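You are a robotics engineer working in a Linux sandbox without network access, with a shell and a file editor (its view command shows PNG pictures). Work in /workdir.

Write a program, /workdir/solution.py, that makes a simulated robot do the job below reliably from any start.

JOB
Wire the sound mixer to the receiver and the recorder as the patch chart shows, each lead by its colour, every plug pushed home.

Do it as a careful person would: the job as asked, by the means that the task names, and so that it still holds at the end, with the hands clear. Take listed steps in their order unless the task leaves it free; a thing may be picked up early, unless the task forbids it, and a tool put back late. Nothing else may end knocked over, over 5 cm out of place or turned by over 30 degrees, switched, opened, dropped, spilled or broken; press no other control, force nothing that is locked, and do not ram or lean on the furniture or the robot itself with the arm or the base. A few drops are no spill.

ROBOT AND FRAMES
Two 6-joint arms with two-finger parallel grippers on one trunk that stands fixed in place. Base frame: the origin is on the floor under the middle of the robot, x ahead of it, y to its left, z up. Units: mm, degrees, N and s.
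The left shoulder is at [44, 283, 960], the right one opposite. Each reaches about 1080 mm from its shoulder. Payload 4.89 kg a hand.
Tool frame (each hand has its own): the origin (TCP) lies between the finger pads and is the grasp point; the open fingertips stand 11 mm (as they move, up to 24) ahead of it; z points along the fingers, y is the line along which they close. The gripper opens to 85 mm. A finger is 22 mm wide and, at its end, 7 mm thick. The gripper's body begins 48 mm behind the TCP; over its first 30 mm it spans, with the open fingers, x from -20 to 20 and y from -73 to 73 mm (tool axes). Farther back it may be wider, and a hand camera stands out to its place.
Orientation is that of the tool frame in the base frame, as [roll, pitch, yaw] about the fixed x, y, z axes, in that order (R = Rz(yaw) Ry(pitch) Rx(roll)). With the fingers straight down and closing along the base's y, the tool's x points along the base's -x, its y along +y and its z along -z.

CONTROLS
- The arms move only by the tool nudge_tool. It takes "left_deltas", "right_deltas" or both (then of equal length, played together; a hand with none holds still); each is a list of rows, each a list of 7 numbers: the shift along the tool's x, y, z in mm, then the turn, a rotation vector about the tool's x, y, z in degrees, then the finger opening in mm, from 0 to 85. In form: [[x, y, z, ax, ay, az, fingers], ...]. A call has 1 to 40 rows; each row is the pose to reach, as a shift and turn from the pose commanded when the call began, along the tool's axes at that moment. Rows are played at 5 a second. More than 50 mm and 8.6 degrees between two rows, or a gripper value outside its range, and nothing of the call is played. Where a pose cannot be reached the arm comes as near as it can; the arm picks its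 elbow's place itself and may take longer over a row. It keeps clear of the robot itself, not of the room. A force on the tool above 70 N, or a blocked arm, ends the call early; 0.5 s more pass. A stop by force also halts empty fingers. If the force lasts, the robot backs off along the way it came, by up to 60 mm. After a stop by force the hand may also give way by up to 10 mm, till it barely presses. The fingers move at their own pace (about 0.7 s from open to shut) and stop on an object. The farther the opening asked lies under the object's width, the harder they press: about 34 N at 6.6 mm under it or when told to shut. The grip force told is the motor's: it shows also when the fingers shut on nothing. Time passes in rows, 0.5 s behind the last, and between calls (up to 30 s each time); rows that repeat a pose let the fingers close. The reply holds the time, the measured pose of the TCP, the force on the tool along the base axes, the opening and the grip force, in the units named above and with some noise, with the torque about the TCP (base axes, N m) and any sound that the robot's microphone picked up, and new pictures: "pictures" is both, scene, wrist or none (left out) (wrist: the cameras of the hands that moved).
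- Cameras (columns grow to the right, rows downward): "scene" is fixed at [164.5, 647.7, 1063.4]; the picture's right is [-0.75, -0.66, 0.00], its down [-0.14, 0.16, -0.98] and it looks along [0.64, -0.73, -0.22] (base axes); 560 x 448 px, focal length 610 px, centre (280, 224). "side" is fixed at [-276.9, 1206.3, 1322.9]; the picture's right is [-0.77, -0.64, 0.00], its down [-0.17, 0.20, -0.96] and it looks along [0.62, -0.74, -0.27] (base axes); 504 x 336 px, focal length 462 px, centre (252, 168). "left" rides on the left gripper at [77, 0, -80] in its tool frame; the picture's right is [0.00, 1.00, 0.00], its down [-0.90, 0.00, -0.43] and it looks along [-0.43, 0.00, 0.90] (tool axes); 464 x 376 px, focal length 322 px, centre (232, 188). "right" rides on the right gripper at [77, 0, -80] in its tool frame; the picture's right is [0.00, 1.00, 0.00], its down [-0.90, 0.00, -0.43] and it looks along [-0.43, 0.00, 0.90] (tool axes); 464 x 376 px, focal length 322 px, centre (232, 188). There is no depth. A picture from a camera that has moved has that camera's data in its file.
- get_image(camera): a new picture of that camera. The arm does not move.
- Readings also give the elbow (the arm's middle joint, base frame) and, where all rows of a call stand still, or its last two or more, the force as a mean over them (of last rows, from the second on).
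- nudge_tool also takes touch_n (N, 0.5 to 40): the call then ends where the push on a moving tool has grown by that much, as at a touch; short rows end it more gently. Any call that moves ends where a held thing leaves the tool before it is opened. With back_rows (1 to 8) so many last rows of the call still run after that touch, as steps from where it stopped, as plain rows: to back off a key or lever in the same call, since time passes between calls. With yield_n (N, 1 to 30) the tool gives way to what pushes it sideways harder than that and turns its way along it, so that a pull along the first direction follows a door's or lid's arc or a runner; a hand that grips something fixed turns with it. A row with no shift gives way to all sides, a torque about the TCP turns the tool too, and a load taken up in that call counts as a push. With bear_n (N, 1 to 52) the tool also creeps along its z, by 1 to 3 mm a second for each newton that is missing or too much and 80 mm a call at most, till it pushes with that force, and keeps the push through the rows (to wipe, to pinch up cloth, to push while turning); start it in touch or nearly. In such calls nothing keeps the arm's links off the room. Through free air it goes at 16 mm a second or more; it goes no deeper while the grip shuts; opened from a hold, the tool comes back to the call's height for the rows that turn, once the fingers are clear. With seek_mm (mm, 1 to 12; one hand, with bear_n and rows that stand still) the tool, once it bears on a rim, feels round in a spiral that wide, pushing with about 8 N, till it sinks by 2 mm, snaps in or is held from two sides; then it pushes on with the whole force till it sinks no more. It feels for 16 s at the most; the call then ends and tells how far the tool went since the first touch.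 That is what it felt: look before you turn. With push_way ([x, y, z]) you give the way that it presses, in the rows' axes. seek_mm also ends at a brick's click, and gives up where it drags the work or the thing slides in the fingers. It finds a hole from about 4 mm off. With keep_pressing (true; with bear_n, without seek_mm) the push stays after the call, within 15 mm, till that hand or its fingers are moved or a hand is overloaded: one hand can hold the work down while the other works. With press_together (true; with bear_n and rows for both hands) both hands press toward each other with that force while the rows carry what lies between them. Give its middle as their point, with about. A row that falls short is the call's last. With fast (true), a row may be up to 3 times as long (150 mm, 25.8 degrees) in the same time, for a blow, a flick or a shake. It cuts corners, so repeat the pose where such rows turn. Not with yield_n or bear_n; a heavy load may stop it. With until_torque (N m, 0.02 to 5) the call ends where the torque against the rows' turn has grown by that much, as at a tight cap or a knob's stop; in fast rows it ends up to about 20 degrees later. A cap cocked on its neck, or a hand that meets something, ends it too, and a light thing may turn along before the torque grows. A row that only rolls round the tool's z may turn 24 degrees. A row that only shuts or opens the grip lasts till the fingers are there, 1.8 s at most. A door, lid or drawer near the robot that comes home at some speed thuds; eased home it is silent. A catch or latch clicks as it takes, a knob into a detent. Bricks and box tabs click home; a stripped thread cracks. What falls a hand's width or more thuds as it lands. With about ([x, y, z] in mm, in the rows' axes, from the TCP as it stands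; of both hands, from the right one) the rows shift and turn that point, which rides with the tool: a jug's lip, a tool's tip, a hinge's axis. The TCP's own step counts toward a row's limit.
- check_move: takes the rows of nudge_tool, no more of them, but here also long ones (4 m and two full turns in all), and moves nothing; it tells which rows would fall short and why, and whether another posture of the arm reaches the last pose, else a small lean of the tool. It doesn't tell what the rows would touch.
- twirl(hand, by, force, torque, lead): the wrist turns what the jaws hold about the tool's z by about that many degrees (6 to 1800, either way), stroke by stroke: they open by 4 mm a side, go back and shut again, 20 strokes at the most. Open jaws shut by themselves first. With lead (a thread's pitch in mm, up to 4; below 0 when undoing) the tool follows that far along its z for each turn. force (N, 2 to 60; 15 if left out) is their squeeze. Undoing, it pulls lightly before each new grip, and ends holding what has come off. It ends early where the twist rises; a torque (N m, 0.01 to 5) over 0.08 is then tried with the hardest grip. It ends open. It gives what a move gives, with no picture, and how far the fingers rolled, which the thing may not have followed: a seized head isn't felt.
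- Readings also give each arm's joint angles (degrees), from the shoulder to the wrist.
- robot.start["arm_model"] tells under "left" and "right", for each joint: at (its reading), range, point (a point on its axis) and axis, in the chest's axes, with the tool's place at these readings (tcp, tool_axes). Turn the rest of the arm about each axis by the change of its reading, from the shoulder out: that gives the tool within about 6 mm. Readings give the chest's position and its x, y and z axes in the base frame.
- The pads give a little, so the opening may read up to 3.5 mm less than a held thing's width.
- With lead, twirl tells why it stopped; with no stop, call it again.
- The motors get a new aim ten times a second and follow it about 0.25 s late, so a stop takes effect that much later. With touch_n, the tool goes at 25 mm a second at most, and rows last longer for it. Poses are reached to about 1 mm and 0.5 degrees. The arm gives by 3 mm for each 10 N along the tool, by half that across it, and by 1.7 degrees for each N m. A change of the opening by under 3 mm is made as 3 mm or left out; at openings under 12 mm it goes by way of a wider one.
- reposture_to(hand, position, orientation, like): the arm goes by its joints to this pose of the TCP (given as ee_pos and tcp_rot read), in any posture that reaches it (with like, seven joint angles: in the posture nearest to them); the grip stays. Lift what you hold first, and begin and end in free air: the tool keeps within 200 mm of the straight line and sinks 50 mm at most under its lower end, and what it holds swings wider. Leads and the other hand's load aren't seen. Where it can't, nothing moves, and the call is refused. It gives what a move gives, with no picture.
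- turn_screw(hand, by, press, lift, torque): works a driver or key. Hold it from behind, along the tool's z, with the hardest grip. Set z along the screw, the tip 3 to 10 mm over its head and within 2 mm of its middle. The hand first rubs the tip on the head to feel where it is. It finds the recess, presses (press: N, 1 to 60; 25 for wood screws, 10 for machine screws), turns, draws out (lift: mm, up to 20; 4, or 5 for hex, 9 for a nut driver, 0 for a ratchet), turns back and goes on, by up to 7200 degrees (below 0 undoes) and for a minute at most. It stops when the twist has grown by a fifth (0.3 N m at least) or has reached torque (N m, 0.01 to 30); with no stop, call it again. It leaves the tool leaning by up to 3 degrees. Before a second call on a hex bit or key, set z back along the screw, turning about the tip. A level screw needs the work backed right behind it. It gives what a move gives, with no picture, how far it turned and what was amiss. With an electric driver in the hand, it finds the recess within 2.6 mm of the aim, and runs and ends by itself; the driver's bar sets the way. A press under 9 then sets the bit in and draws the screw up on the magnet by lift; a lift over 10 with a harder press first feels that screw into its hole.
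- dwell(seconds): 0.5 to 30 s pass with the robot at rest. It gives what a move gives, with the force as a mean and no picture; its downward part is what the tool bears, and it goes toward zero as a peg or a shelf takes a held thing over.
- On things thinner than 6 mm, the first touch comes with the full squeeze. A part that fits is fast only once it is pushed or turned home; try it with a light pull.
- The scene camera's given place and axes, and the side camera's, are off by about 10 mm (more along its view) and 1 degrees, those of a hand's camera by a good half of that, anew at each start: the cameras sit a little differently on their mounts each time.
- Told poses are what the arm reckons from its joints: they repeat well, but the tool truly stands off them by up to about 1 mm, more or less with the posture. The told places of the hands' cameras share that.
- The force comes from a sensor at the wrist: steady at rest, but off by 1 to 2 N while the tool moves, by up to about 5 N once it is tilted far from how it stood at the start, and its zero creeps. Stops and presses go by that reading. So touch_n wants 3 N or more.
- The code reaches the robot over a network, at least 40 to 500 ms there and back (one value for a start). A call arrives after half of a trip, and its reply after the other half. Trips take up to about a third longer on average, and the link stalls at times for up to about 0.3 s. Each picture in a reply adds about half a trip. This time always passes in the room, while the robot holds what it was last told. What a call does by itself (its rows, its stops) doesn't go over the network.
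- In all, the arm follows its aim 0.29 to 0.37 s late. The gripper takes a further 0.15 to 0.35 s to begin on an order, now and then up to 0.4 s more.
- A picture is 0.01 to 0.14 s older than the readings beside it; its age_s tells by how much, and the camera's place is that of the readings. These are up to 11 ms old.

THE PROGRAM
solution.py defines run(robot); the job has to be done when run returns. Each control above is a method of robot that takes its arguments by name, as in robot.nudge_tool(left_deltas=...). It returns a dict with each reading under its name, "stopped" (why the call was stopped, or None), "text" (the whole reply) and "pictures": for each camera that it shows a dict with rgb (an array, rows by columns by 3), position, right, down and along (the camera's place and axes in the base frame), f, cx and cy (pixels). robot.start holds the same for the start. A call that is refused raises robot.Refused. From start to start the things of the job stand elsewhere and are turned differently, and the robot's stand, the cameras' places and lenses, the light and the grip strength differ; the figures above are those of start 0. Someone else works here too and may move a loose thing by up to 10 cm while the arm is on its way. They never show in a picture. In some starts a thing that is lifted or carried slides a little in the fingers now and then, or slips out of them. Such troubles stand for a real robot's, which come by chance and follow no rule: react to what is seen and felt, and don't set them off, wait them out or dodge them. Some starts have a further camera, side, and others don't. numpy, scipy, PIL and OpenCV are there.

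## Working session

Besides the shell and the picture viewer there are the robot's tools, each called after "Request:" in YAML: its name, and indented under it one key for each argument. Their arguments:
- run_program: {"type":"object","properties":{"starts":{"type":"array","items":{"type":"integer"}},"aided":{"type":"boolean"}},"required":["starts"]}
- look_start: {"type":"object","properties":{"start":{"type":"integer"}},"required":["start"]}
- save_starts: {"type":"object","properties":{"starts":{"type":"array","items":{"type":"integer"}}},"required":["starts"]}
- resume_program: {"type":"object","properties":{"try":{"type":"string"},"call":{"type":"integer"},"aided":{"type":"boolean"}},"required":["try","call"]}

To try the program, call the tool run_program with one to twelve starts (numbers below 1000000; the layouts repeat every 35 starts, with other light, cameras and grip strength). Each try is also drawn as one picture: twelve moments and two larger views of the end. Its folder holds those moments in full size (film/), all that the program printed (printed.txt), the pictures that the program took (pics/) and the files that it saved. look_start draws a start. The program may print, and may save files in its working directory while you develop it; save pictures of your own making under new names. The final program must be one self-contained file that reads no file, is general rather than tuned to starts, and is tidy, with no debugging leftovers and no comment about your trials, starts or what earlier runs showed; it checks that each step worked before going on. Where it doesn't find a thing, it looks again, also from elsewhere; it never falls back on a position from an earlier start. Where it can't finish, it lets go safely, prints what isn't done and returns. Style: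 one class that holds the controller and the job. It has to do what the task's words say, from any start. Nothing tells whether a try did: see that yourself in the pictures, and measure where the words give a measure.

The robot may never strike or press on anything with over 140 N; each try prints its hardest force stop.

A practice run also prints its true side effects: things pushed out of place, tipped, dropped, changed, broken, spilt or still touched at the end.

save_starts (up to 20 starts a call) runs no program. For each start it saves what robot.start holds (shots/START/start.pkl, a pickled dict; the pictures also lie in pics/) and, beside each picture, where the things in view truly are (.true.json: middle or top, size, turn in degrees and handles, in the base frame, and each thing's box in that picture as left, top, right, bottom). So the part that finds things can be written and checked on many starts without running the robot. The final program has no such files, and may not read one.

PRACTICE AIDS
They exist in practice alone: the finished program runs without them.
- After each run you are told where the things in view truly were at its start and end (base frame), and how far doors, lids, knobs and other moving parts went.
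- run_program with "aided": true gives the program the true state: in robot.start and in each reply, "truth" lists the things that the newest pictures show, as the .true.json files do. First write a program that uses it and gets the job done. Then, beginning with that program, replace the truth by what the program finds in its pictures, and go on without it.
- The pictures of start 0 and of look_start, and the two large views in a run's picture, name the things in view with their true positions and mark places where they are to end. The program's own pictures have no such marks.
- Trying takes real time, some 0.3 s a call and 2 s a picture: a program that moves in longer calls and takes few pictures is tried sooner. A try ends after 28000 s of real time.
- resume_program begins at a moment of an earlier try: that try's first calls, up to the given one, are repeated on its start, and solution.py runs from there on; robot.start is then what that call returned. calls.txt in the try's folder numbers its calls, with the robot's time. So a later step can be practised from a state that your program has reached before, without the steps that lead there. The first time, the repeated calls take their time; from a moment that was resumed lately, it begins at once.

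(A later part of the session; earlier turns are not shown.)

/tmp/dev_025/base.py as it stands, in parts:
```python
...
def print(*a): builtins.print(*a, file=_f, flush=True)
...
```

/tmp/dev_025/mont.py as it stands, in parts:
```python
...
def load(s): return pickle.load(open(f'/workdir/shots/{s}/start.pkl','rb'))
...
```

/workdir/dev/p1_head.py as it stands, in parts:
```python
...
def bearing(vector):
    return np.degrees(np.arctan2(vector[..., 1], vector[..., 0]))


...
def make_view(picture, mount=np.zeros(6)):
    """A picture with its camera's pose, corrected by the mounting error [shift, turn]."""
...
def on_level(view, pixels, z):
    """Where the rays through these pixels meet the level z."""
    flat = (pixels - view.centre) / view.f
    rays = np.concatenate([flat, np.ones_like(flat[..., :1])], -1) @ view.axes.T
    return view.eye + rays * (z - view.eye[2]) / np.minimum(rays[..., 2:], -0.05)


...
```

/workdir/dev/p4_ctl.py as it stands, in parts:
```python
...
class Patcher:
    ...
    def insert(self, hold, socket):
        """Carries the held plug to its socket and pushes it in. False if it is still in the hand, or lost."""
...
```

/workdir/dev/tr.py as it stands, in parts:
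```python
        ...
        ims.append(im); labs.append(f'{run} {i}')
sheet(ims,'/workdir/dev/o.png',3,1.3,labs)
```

Request:
run_program:
  starts: [1000,1001,1002,1003,1004,1005,1006,1007,1008,1009,1010,1011]

```text
start 1000: the program ran to its end; ended at 973 s after 406 calls; force stops 0; side effects: none; picture: runs/026_start1000/film.png
truly, at the start (base frame, mm): red jack lead middle [746.0, 123.0, 743.0]; red jack plug middle [741.0, 356.0, 747.0], turned 2.0 degrees; red jack plug middle [745.0, -110.0, 747.0], turned 1.0 degrees; yellow jack lead middle [681.0, 111.0, 743.0]; yellow jack plug middle [681.0, 344.0, 747.0], turned 0.0 degrees; yellow jack plug middle [680.0, -122.0, 747.0], turned 0.0 degrees; green jack lead middle [824.0, 110.0, 743.0]; green jack plug middle [824.0, 343.0, 747.0], turned 0.0 degrees; green jack plug middle [824.0, -123.0, 747.0], turned 0.0 degrees; white jack lead middle [720.0, -33.0, 743.0]; white jack plug middle [736.0, 200.0, 747.0], turned -5.0 degrees; white jack plug middle [709.0, -266.0, 747.0], turned -3.0 degrees; blue jack lead middle [794.0, -2.0, 743.0]; blue jack plug middle [800.0, 230.0, 747.0], turned -1.0 degrees; blue jack plug middle [788.0, -235.0, 747.0], turned -1.0 degrees; microphone receiver middle [910.0, 317.0, 780.0], turned -91.0 degrees
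truly, at the end (base frame, mm): red jack lead middle [745.0, 239.0, 759.0]; red jack plug middle [856.0, 368.0, 780.0], turned -46.0 degrees; red jack plug middle [856.0, 118.0, 780.0], turned 97.0 degrees; yellow jack lead middle [745.0, 190.0, 761.0]; yellow jack plug middle [856.0, 318.0, 780.0], turned -76.0 degrees; yellow jack plug middle [856.0, 68.0, 780.0], turned 137.0 degrees; green jack lead middle [730.0, 212.0, 761.0]; green jack plug middle [856.0, 268.0, 780.0], turned 61.0 degrees; green jack plug middle [856.0, 168.0, 780.0], turned 91.0 degrees; white jack lead middle [733.0, -69.0, 760.0]; white jack plug middle [856.0, 18.0, 780.0], turned 65.0 degrees; white jack plug middle [856.0, -150.0, 780.0], turned -99.0 degrees; blue jack lead middle [736.0, -132.0, 759.0]; blue jack plug middle [856.0, -32.0, 780.0], turned 89.0 degrees; blue jack plug middle [856.0, -210.0, 780.0], turned -124.0 degrees; battery box middle [730.0, -795.0, 754.0], turned -98.0 degrees

start 1001: the program ran to its end; ended at 891 s after 412 calls; force stops 0; side effects: none; picture: runs/026_start1001/film.png
truly, at the start (base frame, mm): red jack lead middle [743.0, 6.0, 743.0]; red jack plug middle [739.0, 239.0, 747.0], turned 2.0 degrees; red jack plug middle [746.0, -227.0, 747.0], turned 2.0 degrees; yellow jack lead middle [680.0, 53.0, 743.0]; yellow jack plug middle [677.0, 286.0, 747.0], turned 1.0 degrees; yellow jack plug middle [683.0, -180.0, 747.0], turned 1.0 degrees; green jack lead middle [832.0, 6.0, 743.0]; green jack plug middle [834.0, 239.0, 747.0], turned 0.0 degrees; green jack plug middle [830.0, -227.0, 747.0], turned 0.0 degrees; white jack lead middle [727.0, -87.0, 743.0]; white jack plug middle [728.0, 146.0, 747.0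], turned 0.0 degrees; white jack plug middle [727.0, -320.0, 747.0], turned 0.0 degrees; blue jack lead middle [802.0, -162.0, 743.0]; blue jack plug middle [801.0, 71.0, 747.0], turned 1.0 degrees; blue jack plug middle [802.0, -395.0, 747.0], turned 1.0 degrees; microphone receiver middle [920.0, 210.0, 780.0], turned -90.0 degrees
truly, at the end (base frame, mm): red jack lead middle [744.0, 132.0, 760.0]; red jack plug middle [856.0, 260.0, 780.0], turned -89.0 degrees; red jack plug middle [856.0, 14.0, 780.0], turned 108.0 degrees; yellow jack lead middle [743.0, 82.0, 766.0]; yellow jack plug middle [856.0, 210.0, 780.0], turned -63.0 degrees; yellow jack plug middle [856.0, -36.0, 780.0], turned 92.0 degrees; green jack lead middle [730.0, 107.0, 760.0]; green jack plug middle [856.0, 160.0, 780.0], turned 45.0 degrees; green jack plug middle [856.0, 64.0, 780.0], turned 91.0 degrees; white jack lead middle [732.0, -168.0, 761.0]; white jack plug middle [856.0, -86.0, 780.0], turned 81.0 degrees; white jack plug middle [856.0, -239.0, 780.0], turned 107.0 degrees; blue jack lead middle [733.0, -220.0, 760.0]; blue jack plug middle [856.0, -136.0, 780.0], turned 87.0 degrees; blue jack plug middle [856.0, -299.0, 780.0], turned -121.0 degrees

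start 1002: the program ran to its end; ended at 978 s after 415 calls; force stops 0; side effects: none; picture: runs/026_start1002/film.png
truly, at the start (base frame, mm): red jack lead middle [760.0, 13.0, 744.0]; red jack plug middle [759.0, 246.0, 747.0], turned -86.0 degrees; red jack plug middle [773.0, -219.0, 747.0], turned 8.0 degrees; yellow jack lead middle [747.0, 127.0, 743.0]; yellow jack plug middle [809.0, 352.0, 747.0], turned -13.0 degrees; yellow jack plug middle [684.0, -97.0, 747.0], turned -14.0 degrees; green jack lead middle [814.0, 25.0, 743.0]; green jack plug middle [819.0, 258.0, 747.0], turned -1.0 degrees; green jack plug middle [809.0, -208.0, 747.0], turned -1.0 degrees; white jack lead middle [751.0, -176.0, 743.0]; white jack plug middle [749.0, 57.0, 747.0], turned -3.0 degrees; white jack plug middle [772.0, -408.0, 747.0], turned 8.0 degrees; blue jack lead middle [791.0, -63.0, 743.0]; blue jack plug middle [795.0, 169.0, 747.0], turned 0.0 degrees; blue jack plug middle [787.0, -296.0, 747.0], turned 0.0 degrees; sound recorder middle [920.0, -280.0, 780.0], turned -90.0 degrees
truly, at the end (base frame, mm): red jack lead middle [743.0, 128.0, 765.0]; red jack plug middle [856.0, 255.0, 780.0], turned -71.0 degrees; red jack plug middle [856.0, 10.0, 780.0], turned 107.0 degrees; yellow jack lead middle [744.0, 79.0, 759.0]; yellow jack plug middle [856.0, 205.0, 780.0], turned 75.0 degrees; yellow jack plug middle [856.0, -40.0, 780.0], turned 94.0 degrees; green jack lead middle [730.0, 106.0, 759.0]; green jack plug middle [856.0, 155.0, 780.0], turned -83.0 degrees; green jack plug middle [856.0, 60.0, 780.0], turned 92.0 degrees; white jack lead middle [733.0, -174.0, 760.0]; white jack plug middle [856.0, -90.0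, 780.0], turned -53.0 degrees; white jack plug middle [856.0, -250.0, 780.0], turned -109.0 degrees; blue jack lead middle [734.0, -235.0, 760.0]; blue jack plug middle [856.0, -140.0, 780.0], turned 72.0 degrees; blue jack plug middle [856.0, -310.0, 780.0], turned 121.0 degrees

start 1003: the program ran to its end; ended at 944 s after 440 calls; force stops 0; side effects: none; picture: runs/026_start1003/film.png
truly, at the start (base frame, mm): red jack lead middle [704.0, 80.0, 743.0]; red jack plug middle [719.0, 313.0, 747.0], turned -3.0 degrees; red jack plug middle [688.0, -152.0, 747.0], turned -3.0 degrees; yellow jack lead middle [648.0, 136.0, 743.0]; yellow jack plug middle [667.0, 369.0, 747.0], turned -4.0 degrees; yellow jack plug middle [629.0, -96.0, 747.0], turned -4.0 degrees; green jack lead middle [772.0, 45.0, 743.0]; green jack plug middle [771.0, 278.0, 747.0], turned 1.0 degrees; green jack plug middle [773.0, -188.0, 747.0], turned 1.0 degrees; white jack lead middle [681.0, -81.0, 743.0]; white jack plug middle [676.0, 152.0, 747.0], turned 2.0 degrees; white jack plug middle [687.0, -314.0, 747.0], turned 2.0 degrees; blue jack lead middle [730.0, -68.0, 743.0]; blue jack plug middle [736.0, 165.0, 747.0], turned -1.0 degrees; blue jack plug middle [723.0, -301.0, 747.0], turned -1.0 degrees; sound recorder middle [862.0, -220.0, 780.0], turned -93.0 degrees
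truly, at the end (base frame, mm): red jack lead middle [695.0, 181.0, 760.0]; red jack plug middle [806.0, 309.0, 780.0], turned -89.0 degrees; red jack plug middle [806.0, 60.0, 780.0], turned -94.0 degrees; yellow jack lead middle [695.0, 131.0, 761.0]; yellow jack plug middle [806.0, 260.0, 780.0], turned 32.0 degrees; yellow jack plug middle [806.0, 10.0, 780.0], turned 101.0 degrees; green jack lead middle [680.0, 153.0, 761.0]; green jack plug middle [806.0, 210.0, 780.0], turned -79.0 degrees; green jack plug middle [806.0, 110.0, 780.0], turned 92.0 degrees; white jack lead middle [682.0, -118.0, 761.0]; white jack plug middle [806.0, -40.0, 780.0], turned 79.0 degrees; white jack plug middle [806.0, -190.0, 780.0], turned -163.0 degrees; blue jack lead middle [682.0, -175.0, 760.0]; blue jack plug middle [806.0, -90.0, 780.0], turned 28.0 degrees; blue jack plug middle [806.0, -249.0, 780.0], turned -168.0 degrees; battery box middle [680.0, -845.0, 754.0], turned -98.0 degrees

start 1004: the program ran to its end; ended at 938 s after 408 calls; force stops 0; side effects: none; picture: runs/026_start1004/film.png
truly, at the start (base frame, mm): red jack lead middle [751.0, 53.0, 743.0]; red jack plug middle [748.0, 286.0, 747.0], turned 1.0 degrees; red jack plug middle [754.0, -180.0, 747.0], turned 1.0 degrees; yellow jack lead middle [678.0, 65.0, 743.0]; yellow jack plug middle [672.0, 298.0, 747.0], turned 2.0 degrees; yellow jack plug middle [684.0, -168.0, 747.0], turned 2.0 degrees; green jack lead middle [821.0, 48.0, 743.0]; green jack plug middle [822.0, 281.0, 747.0], turned 0.0 degrees; green jack plug middle [821.0, -185.0, 747.0], turned 0.0 degrees; white jack lead middle [703.0, -37.0, 743.0]; white jack plug middle [714.0, 195.0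, 747.0], turned -2.0 degrees; white jack plug middle [691.0, -270.0, 747.0], turned -2.0 degrees; blue jack lead middle [797.0, -120.0, 743.0]; blue jack plug middle [792.0, 113.0, 747.0], turned 2.0 degrees; blue jack plug middle [802.0, -353.0, 747.0], turned 2.0 degrees
truly, at the end (base frame, mm): red jack lead middle [743.0, 174.0, 759.0]; red jack plug middle [856.0, 298.0, 780.0], turned -87.0 degrees; red jack plug middle [856.0, 60.0, 780.0], turned 120.0 degrees; yellow jack lead middle [742.0, 125.0, 761.0]; yellow jack plug middle [856.0, 248.0, 780.0], turned -89.0 degrees; yellow jack plug middle [856.0, 10.0, 780.0], turned -92.0 degrees; green jack lead middle [729.0, 149.0, 761.0]; green jack plug middle [856.0, 198.0, 780.0], turned 79.0 degrees; green jack plug middle [856.0, 110.0, 780.0], turned 92.0 degrees; white jack lead middle [733.0, -129.0, 761.0]; white jack plug middle [856.0, -40.0, 780.0], turned -18.0 degrees; white jack plug middle [855.0, -210.0, 780.0], turned 90.0 degrees; blue jack lead middle [732.0, -180.0, 760.0]; blue jack plug middle [856.0, -90.0, 780.0], turned -62.0 degrees; blue jack plug middle [852.0, -270.0, 780.0], turned 97.0 degrees

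start 1005: the program ran to its end; ended at 987 s after 434 calls; force stops 0; side effects: none; picture: runs/026_start1005/film.png
truly, at the start (base frame, mm): red jack lead middle [705.0, 71.0, 743.0]; red jack plug middle [707.0, 304.0, 747.0], turned 0.0 degrees; red jack plug middle [703.0, -162.0, 747.0], turned 0.0 degrees; yellow jack lead middle [635.0, 28.0, 743.0]; yellow jack plug middle [632.0, 261.0, 747.0], turned 1.0 degrees; yellow jack plug middle [638.0, -205.0, 747.0], turned 1.0 degrees; green jack lead middle [774.0, 60.0, 743.0]; green jack plug middle [774.0, 293.0, 747.0], turned 0.0 degrees; green jack plug middle [774.0, -173.0, 747.0], turned 0.0 degrees; white jack lead middle [677.0, -87.0, 743.0]; white jack plug middle [678.0, 146.0, 747.0], turned 0.0 degrees; white jack plug middle [677.0, -320.0, 747.0], turned 0.0 degrees; blue jack lead middle [718.0, -75.0, 743.0]; blue jack plug middle [729.0, 158.0, 747.0], turned -2.0 degrees; blue jack plug middle [708.0, -308.0, 747.0], turned -2.0 degrees; microphone receiver middle [870.0, 262.0, 780.0], turned -90.0 degrees
truly, at the end (base frame, mm): red jack lead middle [695.0, 182.0, 760.0]; red jack plug middle [806.0, 312.0, 780.0], turned -89.0 degrees; red jack plug middle [806.0, 60.0, 780.0], turned 114.0 degrees; yellow jack lead middle [695.0, 132.0, 762.0]; yellow jack plug middle [806.0, 262.0, 780.0], turned -79.0 degrees; yellow jack plug middle [806.0, 10.0, 780.0], turned 109.0 degrees; green jack lead middle [680.0, 155.0, 761.0]; green jack plug middle [806.0, 212.0, 780.0], turned 74.0 degrees; green jack plug middle [806.0, 110.0, 780.0], turned 92.0 degrees; white jack lead middle [682.0, -118.0, 760.0]; white jack plug middle [806.0, -40.0,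 780.0], turned 79.0 degrees; white jack plug middle [806.0, -185.0, 780.0], turned -120.0 degrees; blue jack lead middle [683.0, -180.0, 759.0]; blue jack plug middle [806.0, -90.0, 780.0], turned -66.0 degrees; blue jack plug middle [806.0, -244.0, 780.0], turned -93.0 degrees; battery box middle [680.0, -845.0, 754.0], turned -98.0 degrees

start 1006: the program ran to its end; ended at 1072 s after 468 calls; force stops 0; side effects: none; picture: runs/026_start1006/film.png
truly, at the start (base frame, mm): red jack lead middle [732.0, 159.0, 745.0]; red jack plug middle [708.0, 389.0, 747.0], turned 2.0 degrees; red jack plug middle [800.0, -61.0, 747.0], turned -54.0 degrees; yellow jack lead middle [648.0, 149.0, 743.0]; yellow jack plug middle [648.0, 382.0, 747.0], turned -1.0 degrees; yellow jack plug middle [654.0, -84.0, 747.0], turned 3.0 degrees; green jack lead middle [774.0, 110.0, 743.0]; green jack plug middle [774.0, 343.0, 747.0], turned 0.0 degrees; green jack plug middle [774.0, -123.0, 747.0], turned -1.0 degrees; white jack lead middle [626.0, 65.0, 743.0]; white jack plug middle [620.0, 298.0, 747.0], turned 2.0 degrees; white jack plug middle [637.0, -167.0, 747.0], turned 5.0 degrees; blue jack lead middle [721.0, 13.0, 743.0]; blue jack plug middle [736.0, 245.0, 747.0], turned -2.0 degrees; blue jack plug middle [707.0, -220.0, 747.0], turned -1.0 degrees; microphone receiver middle [864.0, 304.0, 780.0], turned -94.0 degrees
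truly, at the end (base frame, mm): red jack lead middle [698.0, 227.0, 755.0]; red jack plug middle [806.0, 354.0, 780.0], turned -85.0 degrees; red jack plug middle [806.0, 110.0, 780.0], turned 90.0 degrees; yellow jack lead middle [693.0, 178.0, 763.0]; yellow jack plug middle [806.0, 304.0, 780.0], turned -50.0 degrees; yellow jack plug middle [806.0, 60.0, 780.0], turned -99.0 degrees; green jack lead middle [692.0, 225.0, 756.0]; green jack plug middle [806.0, 254.0, 780.0], turned -90.0 degrees; green jack plug middle [806.0, 160.0, 780.0], turned -111.0 degrees; white jack lead middle [682.0, -76.0, 761.0]; white jack plug middle [806.0, 10.0, 780.0], turned 64.0 degrees; blue jack lead middle [680.0, -126.0, 760.0]; blue jack plug middle [806.0, -40.0, 780.0], turned -64.0 degrees; battery box middle [680.0, -795.0, 754.0], turned -98.0 degrees

start 1007: the program ran to its end; ended at 1076 s after 424 calls; force stops 0; side effects: none; picture: runs/026_start1007/film.png
truly, at the start (base frame, mm): red jack lead middle [699.0, 109.0, 744.0]; red jack plug middle [712.0, 342.0, 747.0], turned -3.0 degrees; red jack plug middle [671.0, -123.0, 747.0], turned 172.0 degrees; yellow jack lead middle [648.0, 172.0, 743.0]; yellow jack plug middle [656.0, 404.0, 747.0], turned -2.0 degrees; yellow jack plug middle [640.0, -61.0, 747.0], turned -2.0 degrees; green jack lead middle [764.0, 59.0, 743.0]; green jack plug middle [771.0, 292.0, 747.0], turned -1.0 degrees; green jack plug middle [757.0, -173.0, 747.0], turned -1.0 degrees; white jack lead middle [679.0, -69.0, 743.0]; white jack plug middle [676.0, 163.0, 747.0], turned -8.0 degrees; white jack plug middle [700.0, -301.0, 747.0], turned 3.0 degrees; blue jack lead middle [736.0, -39.0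, 743.0]; blue jack plug middle [726.0, 194.0, 747.0], turned 3.0 degrees; blue jack plug middle [746.0, -272.0, 747.0], turned 3.0 degrees; microphone receiver middle [867.0, 258.0, 780.0], turned -93.0 degrees
truly, at the end (base frame, mm): red jack lead middle [694.0, 179.0, 760.0]; red jack plug middle [806.0, 307.0, 780.0], turned -89.0 degrees; red jack plug middle [806.0, 60.0, 780.0], turned -91.0 degrees; yellow jack lead middle [694.0, 129.0, 761.0]; yellow jack plug middle [806.0, 257.0, 780.0], turned -89.0 degrees; yellow jack plug middle [806.0, 10.0, 780.0], turned 121.0 degrees; green jack lead middle [680.0, 152.0, 761.0]; green jack plug middle [806.0, 208.0, 780.0], turned -41.0 degrees; green jack plug middle [806.0, 110.0, 780.0], turned 92.0 degrees; white jack lead middle [682.0, -123.0, 761.0]; white jack plug middle [806.0, -40.0, 780.0], turned 79.0 degrees; white jack plug middle [806.0, -200.0, 780.0], turned -114.0 degrees; blue jack lead middle [683.0, -181.0, 760.0]; blue jack plug middle [806.0, -90.0, 780.0], turned 73.0 degrees; blue jack plug middle [806.0, -260.0, 780.0], turned -101.0 degrees; battery box middle [680.0, -845.0, 754.0], turned -98.0 degrees

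start 1008: the program ran to its end; ended at 903 s after 406 calls; force stops 0; side effects: none; picture: runs/026_start1008/film.png
truly, at the start (base frame, mm): red jack lead middle [702.0, 128.0, 743.0]; red jack plug middle [706.0, 361.0, 747.0], turned 0.0 degrees; red jack plug middle [698.0, -105.0, 747.0], turned 0.0 degrees; yellow jack lead middle [626.0, 19.0, 743.0]; yellow jack plug middle [628.0, 252.0, 747.0], turned 0.0 degrees; yellow jack plug middle [625.0, -214.0, 747.0], turned 0.0 degrees; green jack lead middle [782.0, -7.0, 743.0]; green jack plug middle [786.0, 226.0, 747.0], turned -1.0 degrees; green jack plug middle [777.0, -240.0, 747.0], turned -1.0 degrees; white jack lead middle [672.0, -26.0, 743.0]; white jack plug middle [675.0, 207.0, 747.0], turned 0.0 degrees; white jack plug middle [669.0, -259.0, 747.0], turned 0.0 degrees; blue jack lead middle [729.0, -31.0, 743.0]; blue jack plug middle [734.0, 202.0, 747.0], turned -1.0 degrees; blue jack plug middle [724.0, -264.0, 747.0], turned -1.0 degrees; microphone receiver middle [870.0, 260.0, 780.0], turned -90.0 degrees
truly, at the end (base frame, mm): red jack lead middle [695.0, 180.0, 759.0]; red jack plug middle [806.0, 309.0, 780.0], turned -47.0 degrees; red jack plug middle [806.0, 60.0, 780.0], turned 103.0 degrees; yellow jack lead middle [695.0, 132.0, 761.0]; yellow jack plug middle [806.0, 259.0, 780.0], turned -39.0 degrees; yellow jack plug middle [806.0, 10.0, 780.0], turned 100.0 degrees; green jack lead middle [680.0, 154.0, 761.0]; green jack plug middle [806.0, 210.0, 780.0], turned 60.0 degrees; green jack plug middle [806.0, 110.0, 780.0], turned 92.0 degrees; white jack lead middle [683.0, -128.0, 761.0]; white jack plug middle [806.0, -40.0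, 780.0], turned -78.0 degrees; white jack plug middle [806.0, -209.0, 780.0], turned 133.0 degrees; blue jack lead middle [684.0, -185.0, 760.0]; blue jack plug middle [806.0, -90.0, 780.0], turned 67.0 degrees; blue jack plug middle [806.0, -268.0, 780.0], turned -108.0 degrees; battery box middle [680.0, -845.0, 754.0], turned -98.0 degrees

start 1009: the program ran to its end; ended at 898 s after 408 calls; force stops 0; side effects: none; picture: runs/026_start1009/film.png
truly, at the start (base frame, mm): red jack lead middle [754.0, 57.0, 743.0]; red jack plug middle [741.0, 289.0, 747.0], turned 4.0 degrees; red jack plug middle [767.0, -176.0, 747.0], turned 4.0 degrees; yellow jack lead middle [693.0, 149.0, 743.0]; yellow jack plug middle [693.0, 382.0, 747.0], turned 1.0 degrees; yellow jack plug middle [693.0, -84.0, 747.0], turned 1.0 degrees; green jack lead middle [829.0, 63.0, 743.0]; green jack plug middle [825.0, 296.0, 747.0], turned 2.0 degrees; green jack plug middle [830.0, -171.0, 747.0], turned 2.0 degrees; white jack lead middle [708.0, -84.0, 743.0]; white jack plug middle [717.0, 149.0, 747.0], turned -2.0 degrees; white jack plug middle [699.0, -317.0, 747.0], turned -2.0 degrees; blue jack lead middle [815.0, -67.0, 743.0]; blue jack plug middle [803.0, 165.0, 747.0], turned 4.0 degrees; blue jack plug middle [828.0, -300.0, 747.0], turned 4.0 degrees; sound recorder middle [920.0, -230.0, 780.0], turned -90.0 degrees
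truly, at the end (base frame, mm): red jack lead middle [744.0, 182.0, 760.0]; red jack plug middle [856.0, 310.0, 780.0], turned -89.0 degrees; red jack plug middle [856.0, 66.0, 780.0], turned -122.0 degrees; yellow jack lead middle [744.0, 134.0, 761.0]; yellow jack plug middle [856.0, 259.0, 780.0], turned -75.0 degrees; yellow jack plug middle [856.0, 16.0, 780.0], turned 120.0 degrees; green jack lead middle [730.0, 157.0, 761.0]; green jack plug middle [856.0, 210.0, 780.0], turned 48.0 degrees; green jack plug middle [856.0, 115.0, 780.0], turned 91.0 degrees; white jack lead middle [733.0, -121.0, 760.0]; white jack plug middle [856.0, -35.0, 780.0], turned 73.0 degrees; white jack plug middle [856.0, -200.0, 780.0], turned -113.0 degrees; blue jack lead middle [736.0, -185.0, 759.0]; blue jack plug middle [856.0, -85.0, 780.0], turned 15.0 degrees; blue jack plug middle [856.0, -260.0, 780.0], turned -102.0 degrees

start 1010: the program ran to its end; ended at 951 s after 444 calls; force stops 0; side effects: none; picture: runs/026_start1010/film.png
truly, at the start (base frame, mm): red jack lead middle [763.0, 59.0, 743.0]; red jack plug middle [767.0, 292.0, 747.0], turned 0.0 degrees; red jack plug middle [759.0, -174.0, 747.0], turned -1.0 degrees; yellow jack lead middle [674.0, 60.0, 743.0]; yellow jack plug middle [675.0, 293.0, 747.0], turned 0.0 degrees; yellow jack plug middle [673.0, -173.0, 747.0], turned 0.0 degrees; green jack lead middle [808.0, 66.0, 744.0]; green jack plug middle [805.0, 299.0, 747.0], turned 1.0 degrees; green jack plug middle [821.0, -166.0, 747.0], turned -86.0 degrees; white jack lead middle [726.0, -46.0, 743.0]; white jack plug middle [724.0, 187.0, 747.0], turned 1.0 degrees; white jack plug middle [728.0, -279.0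, 747.0], turned 1.0 degrees; blue jack lead middle [811.0, -116.0, 744.0]; blue jack plug middle [784.0, 115.0, 747.0], turned -78.0 degrees; blue jack plug middle [837.0, -347.0, 747.0], turned 9.0 degrees; microphone receiver middle [920.0, 260.0, 780.0], turned -90.0 degrees
truly, at the end (base frame, mm): red jack lead middle [745.0, 179.0, 760.0]; red jack plug middle [856.0, 309.0, 780.0], turned -89.0 degrees; red jack plug middle [856.0, 60.0, 780.0], turned 103.0 degrees; yellow jack lead middle [745.0, 131.0, 761.0]; yellow jack plug middle [856.0, 260.0, 780.0], turned -89.0 degrees; yellow jack plug middle [856.0, 10.0, 780.0], turned -96.0 degrees; green jack lead middle [729.0, 155.0, 762.0]; green jack plug middle [856.0, 210.0, 780.0], turned -79.0 degrees; green jack plug middle [856.0, 110.0, 780.0], turned 92.0 degrees; white jack lead middle [732.0, -120.0, 760.0]; white jack plug middle [856.0, -40.0, 780.0], turned -70.0 degrees; white jack plug middle [856.0, -190.0, 780.0], turned -107.0 degrees; blue jack lead middle [734.0, -182.0, 759.0]; blue jack plug middle [856.0, -90.0, 780.0], turned 65.0 degrees; blue jack plug middle [856.0, -250.0, 780.0], turned -108.0 degrees

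start 1011: the program ran to its end; ended at 957 s after 445 calls; force stops 0; side effects: none; picture: runs/026_start1011/film.png
truly, at the start (base frame, mm): red jack lead middle [762.0, 89.0, 743.0]; red jack plug middle [769.0, 322.0, 747.0], turned -1.0 degrees; red jack plug middle [755.0, -143.0, 747.0], turned 12.0 degrees; yellow jack lead middle [735.0, 53.0, 745.0]; yellow jack plug middle [722.0, 285.0, 747.0], turned -4.0 degrees; yellow jack plug middle [795.0, -170.0, 747.0], turned -68.0 degrees; green jack lead middle [817.0, 16.0, 743.0]; green jack plug middle [810.0, 249.0, 747.0], turned 2.0 degrees; green jack plug middle [819.0, -217.0, 747.0], turned 0.0 degrees; white jack lead middle [689.0, -112.0, 743.0]; white jack plug middle [674.0, 120.0, 747.0], turned 4.0 degrees; white jack plug middle [706.0, -345.0, 747.0], turned 4.0 degrees; blue jack lead middle [775.0, -135.0, 746.0]; blue jack plug middle [786.0, 97.0, 747.0], turned -10.0 degrees; blue jack plug middle [800.0, -367.0, 747.0], turned -168.0 degrees; sound recorder middle [914.0, -263.0, 780.0], turned -88.0 degrees
truly, at the end (base frame, mm): red jack lead middle [744.0, 135.0, 760.0]; red jack plug middle [856.0, 260.0, 780.0], turned 31.0 degrees; red jack plug middle [856.0, 15.0, 780.0], turned 99.0 degrees; yellow jack lead middle [744.0, 83.0, 759.0]; yellow jack plug middle [856.0, 209.0, 780.0], turned -87.0 degrees; yellow jack plug middle [856.0, -35.0, 780.0], turned 91.0 degrees; green jack lead middle [730.0, 106.0, 761.0]; green jack plug middle [856.0, 160.0, 780.0], turned 84.0 degrees; green jack plug middle [856.0, 65.0, 780.0], turned 91.0 degrees; white jack lead middle [732.0, -165.0, 762.0]; white jack plug middle [856.0, -85.0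, 780.0], turned 68.0 degrees; white jack plug middle [856.0, -233.0, 780.0], turned -112.0 degrees; blue jack lead middle [732.0, -211.0, 763.0]; blue jack plug middle [856.0, -135.0, 780.0], turned -90.0 degrees; blue jack plug middle [856.0, -293.0, 780.0], turned -89.0 degrees
```

```bash
cd /workdir; for d in runs/026_*; do echo $d $(wc -c < $d/printed.txt) thuds $(grep -ci thud $d/calls.txt); done; ls runs/026_start1004 runs/026_start1004/film; ls runs/026_start1004/pics | tail -8; ls runs/026_start1006/pics | tail -8; tail -5 runs/026_start1004/calls.txt | cut -c1-300
```

```text
runs/026_start1000 0 thuds 0
runs/026_start1001 0 thuds 0
runs/026_start1002 0 thuds 0
runs/026_start1003 0 thuds 0
runs/026_start1004 0 thuds 0
runs/026_start1005 0 thuds 0
runs/026_start1006 0 thuds 0
runs/026_start1007 0 thuds 0
runs/026_start1008 0 thuds 0
runs/026_start1009 0 thuds 0
runs/026_start1010 0 thuds 0
runs/026_start1011 0 thuds 0
runs/026_start1004:
calls.txt
film
film.png
pics
printed.txt
solution.py

runs/026_start1004/film:
00_0s.png
01_39s.png
02_66s.png
03_109s.png
04_166s.png
05_209s.png
06_298s.png
07_374s.png
08_524s.png
09_718s.png
10_798s.png
11_938s.png
446_right.json
446_right.png
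453_right.json
453_right.png
456_left.json
456_left.png
459_right.json
459_right.png
509_right.json
509_right.png
516_right.json
516_right.png
519_left.json
519_left.png
523_right.json
523_right.png
404 924.5 s nudge_tool
405 928.0 s nudge_tool
406 932.1 s nudge_tool
407 934.0 s nudge_tool
408 937.5 s nudge_tool
```

View /workdir/runs/026_start1006/film.png

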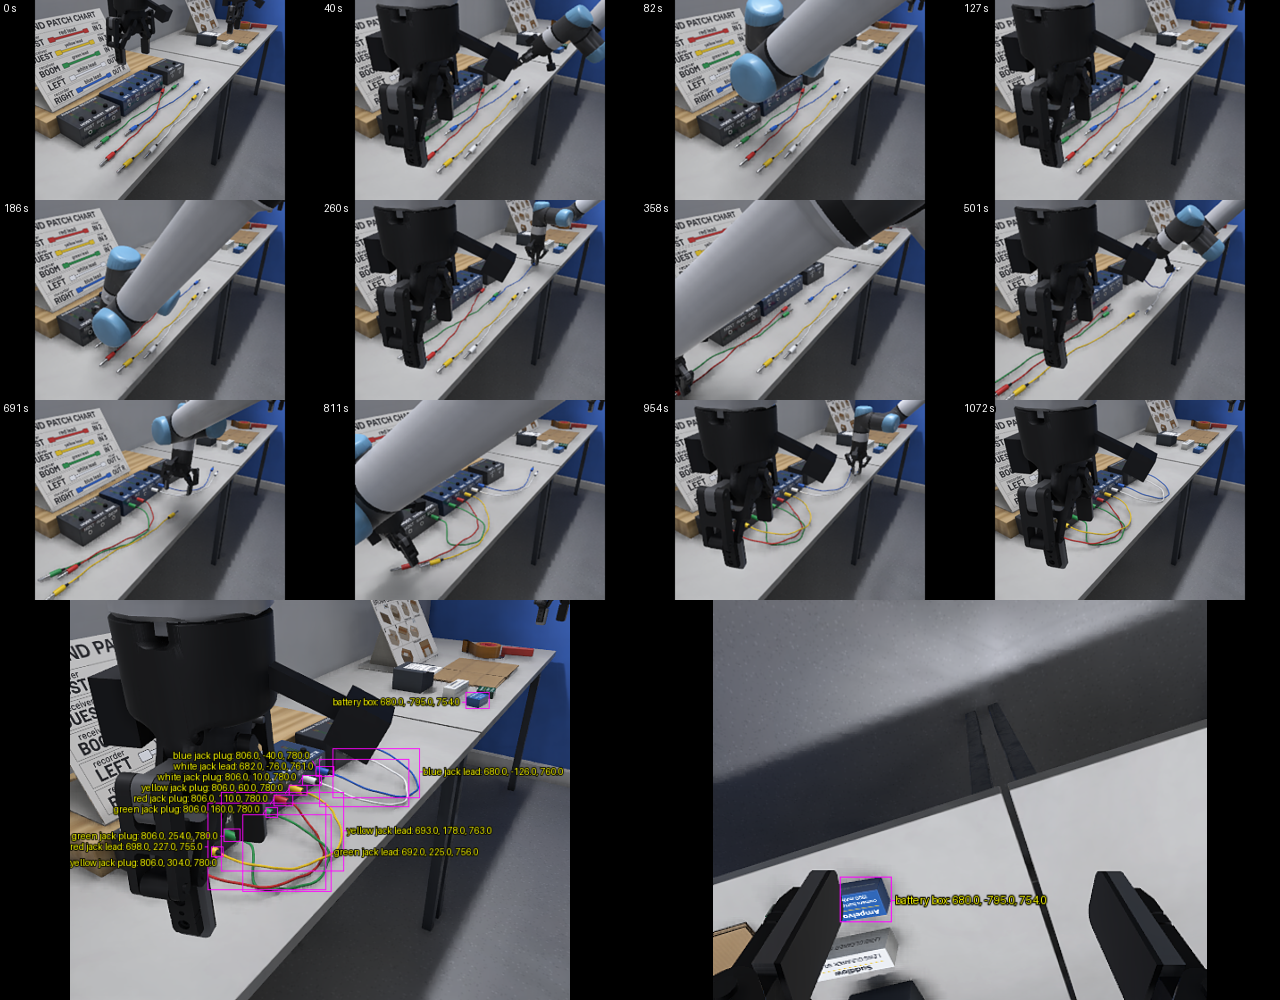

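```bash
cd /workdir; cat > dev/last.py <<'E'
"""last.py RUN...: the last three hand pictures of each run -> dev/o.png"""
import sys,glob,cv2,numpy as np
rows=[]
for r in sys.argv[1:]:
    fs=sorted(glob.glob(f'/workdir/runs/{r}/pics/*.png'),key=lambda f:int(f.split('/')[-1].split('_')[0]))[-3:]
    ims=[]
    for f in fs:
        im=cv2.resize(cv2.imread(f)[:300][::-1,::-1],None,fx=1.35,fy=1.35,interpolation=cv2.INTER_CUBIC)
        cv2.putText(im,r+' '+f.split('/')[-1],(4,14),0,0.5,(0,255,255),1); ims.append(im)
    rows.append(np.hstack(ims))
cv2.imwrite('/workdir/dev/o.png',np.vstack(rows))
E
python3 dev/last.py 026_start1004 026_start1006
```

```text
(no output)
```

View /workdir/dev/o.png

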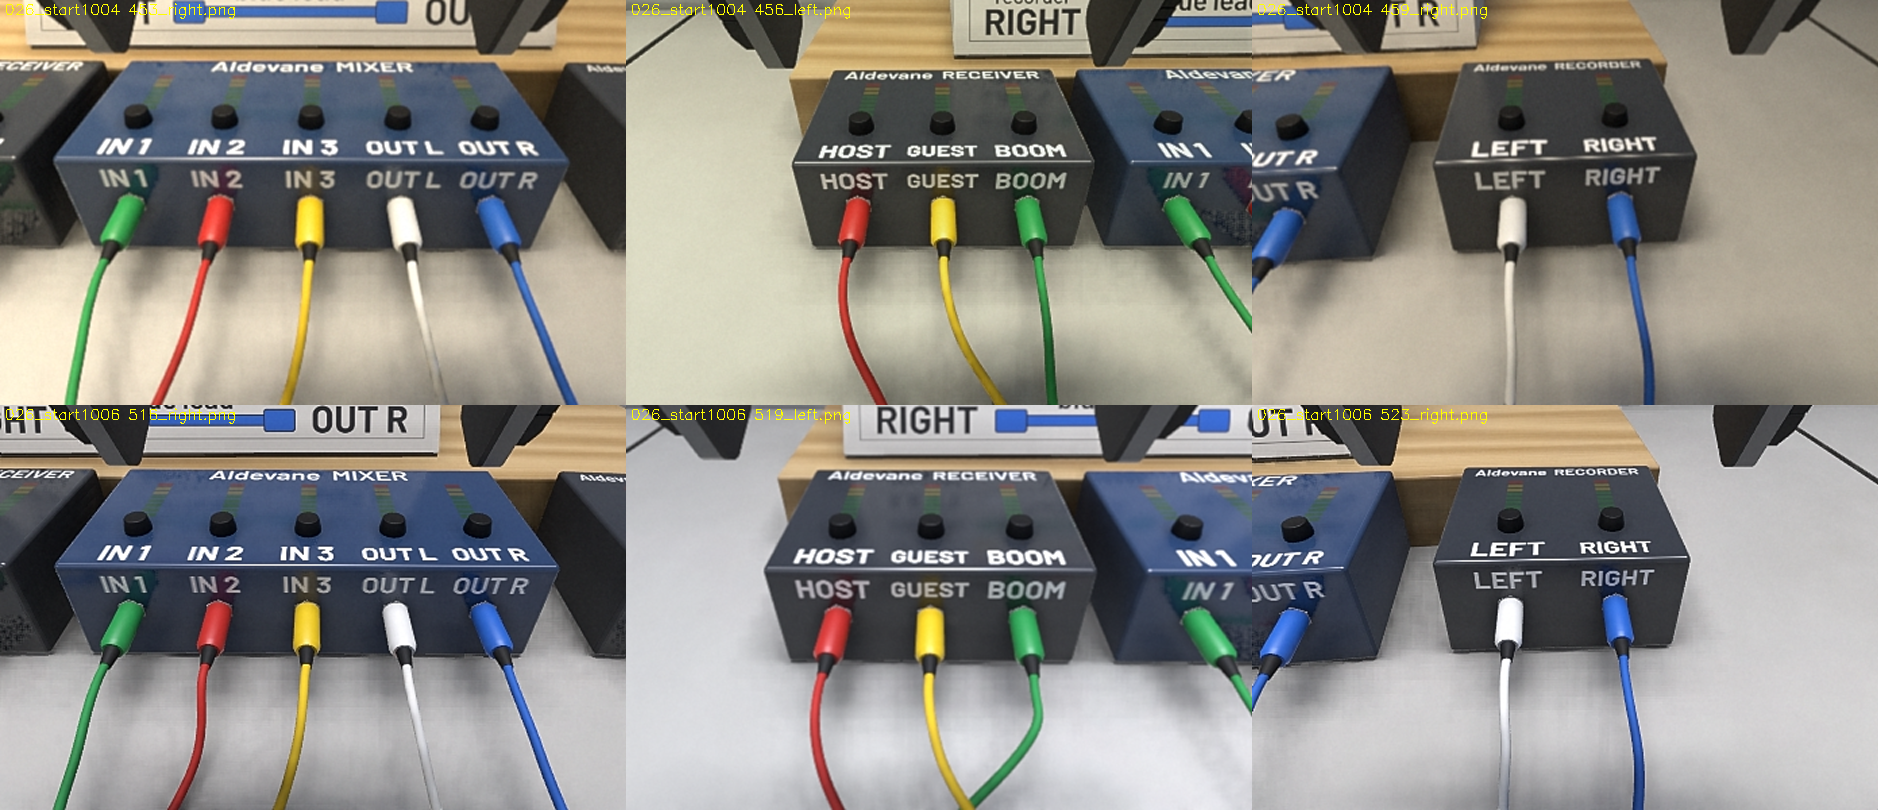

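```bash
cd /workdir; python3 - <<'E'
import json,sys,numpy as np,cv2
sys.path.insert(0,'dev'); import sol as S
j=json.load(open('runs/026_start1004/pics/459_right.json')); print({k:v for k,v in j.items() if k!='note'})
E
```

```text
{'position': [677.9, -222.1, 955.4], 'right': [0.0929, 0.9957, 0.0027], 'down': [0.5935, -0.0576, 0.8027], 'along': [0.7994, -0.073, -0.5963], 'f': 321.6, 'cx': 232.0, 'cy': 188.0, 'age_s': 0.031}
```

```bash
cd /workdir; python3 - <<'E'
import json,sys,numpy as np,cv2
sys.path.insert(0,'dev'); import sol as S
j=json.load(open('runs/026_start1004/pics/459_right.json')); j['position']=np.array(j['position']); j['rgb']=cv2.imread('runs/026_start1004/pics/459_right.png')[:,:,::-1].copy()
v=S.make_view(j)
def px(x,y): return np.array([463-(x-1252)/1.35, 299-y/1.35])
a,b=S.on_level(v,px(1434,167),810),S.on_level(v,px(1696,156),810)
print(a,b,'width',np.linalg.norm(a-b),'yaw',S.bearing(a-b)-90, '-> x step over 60 mm', 60*np.sin(np.radians(S.bearing(a-b)-90)))
for c,y in (('white',-210),('blue',-270)): pass
E
```

```text
[ 864.22882048 -169.45957614  810.        ] [ 860.14987765 -311.75952426  810.        ] width 142.35839634050345 yaw -1.641899635063396 -> x step over 60 mm -1.7191579597227493
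```

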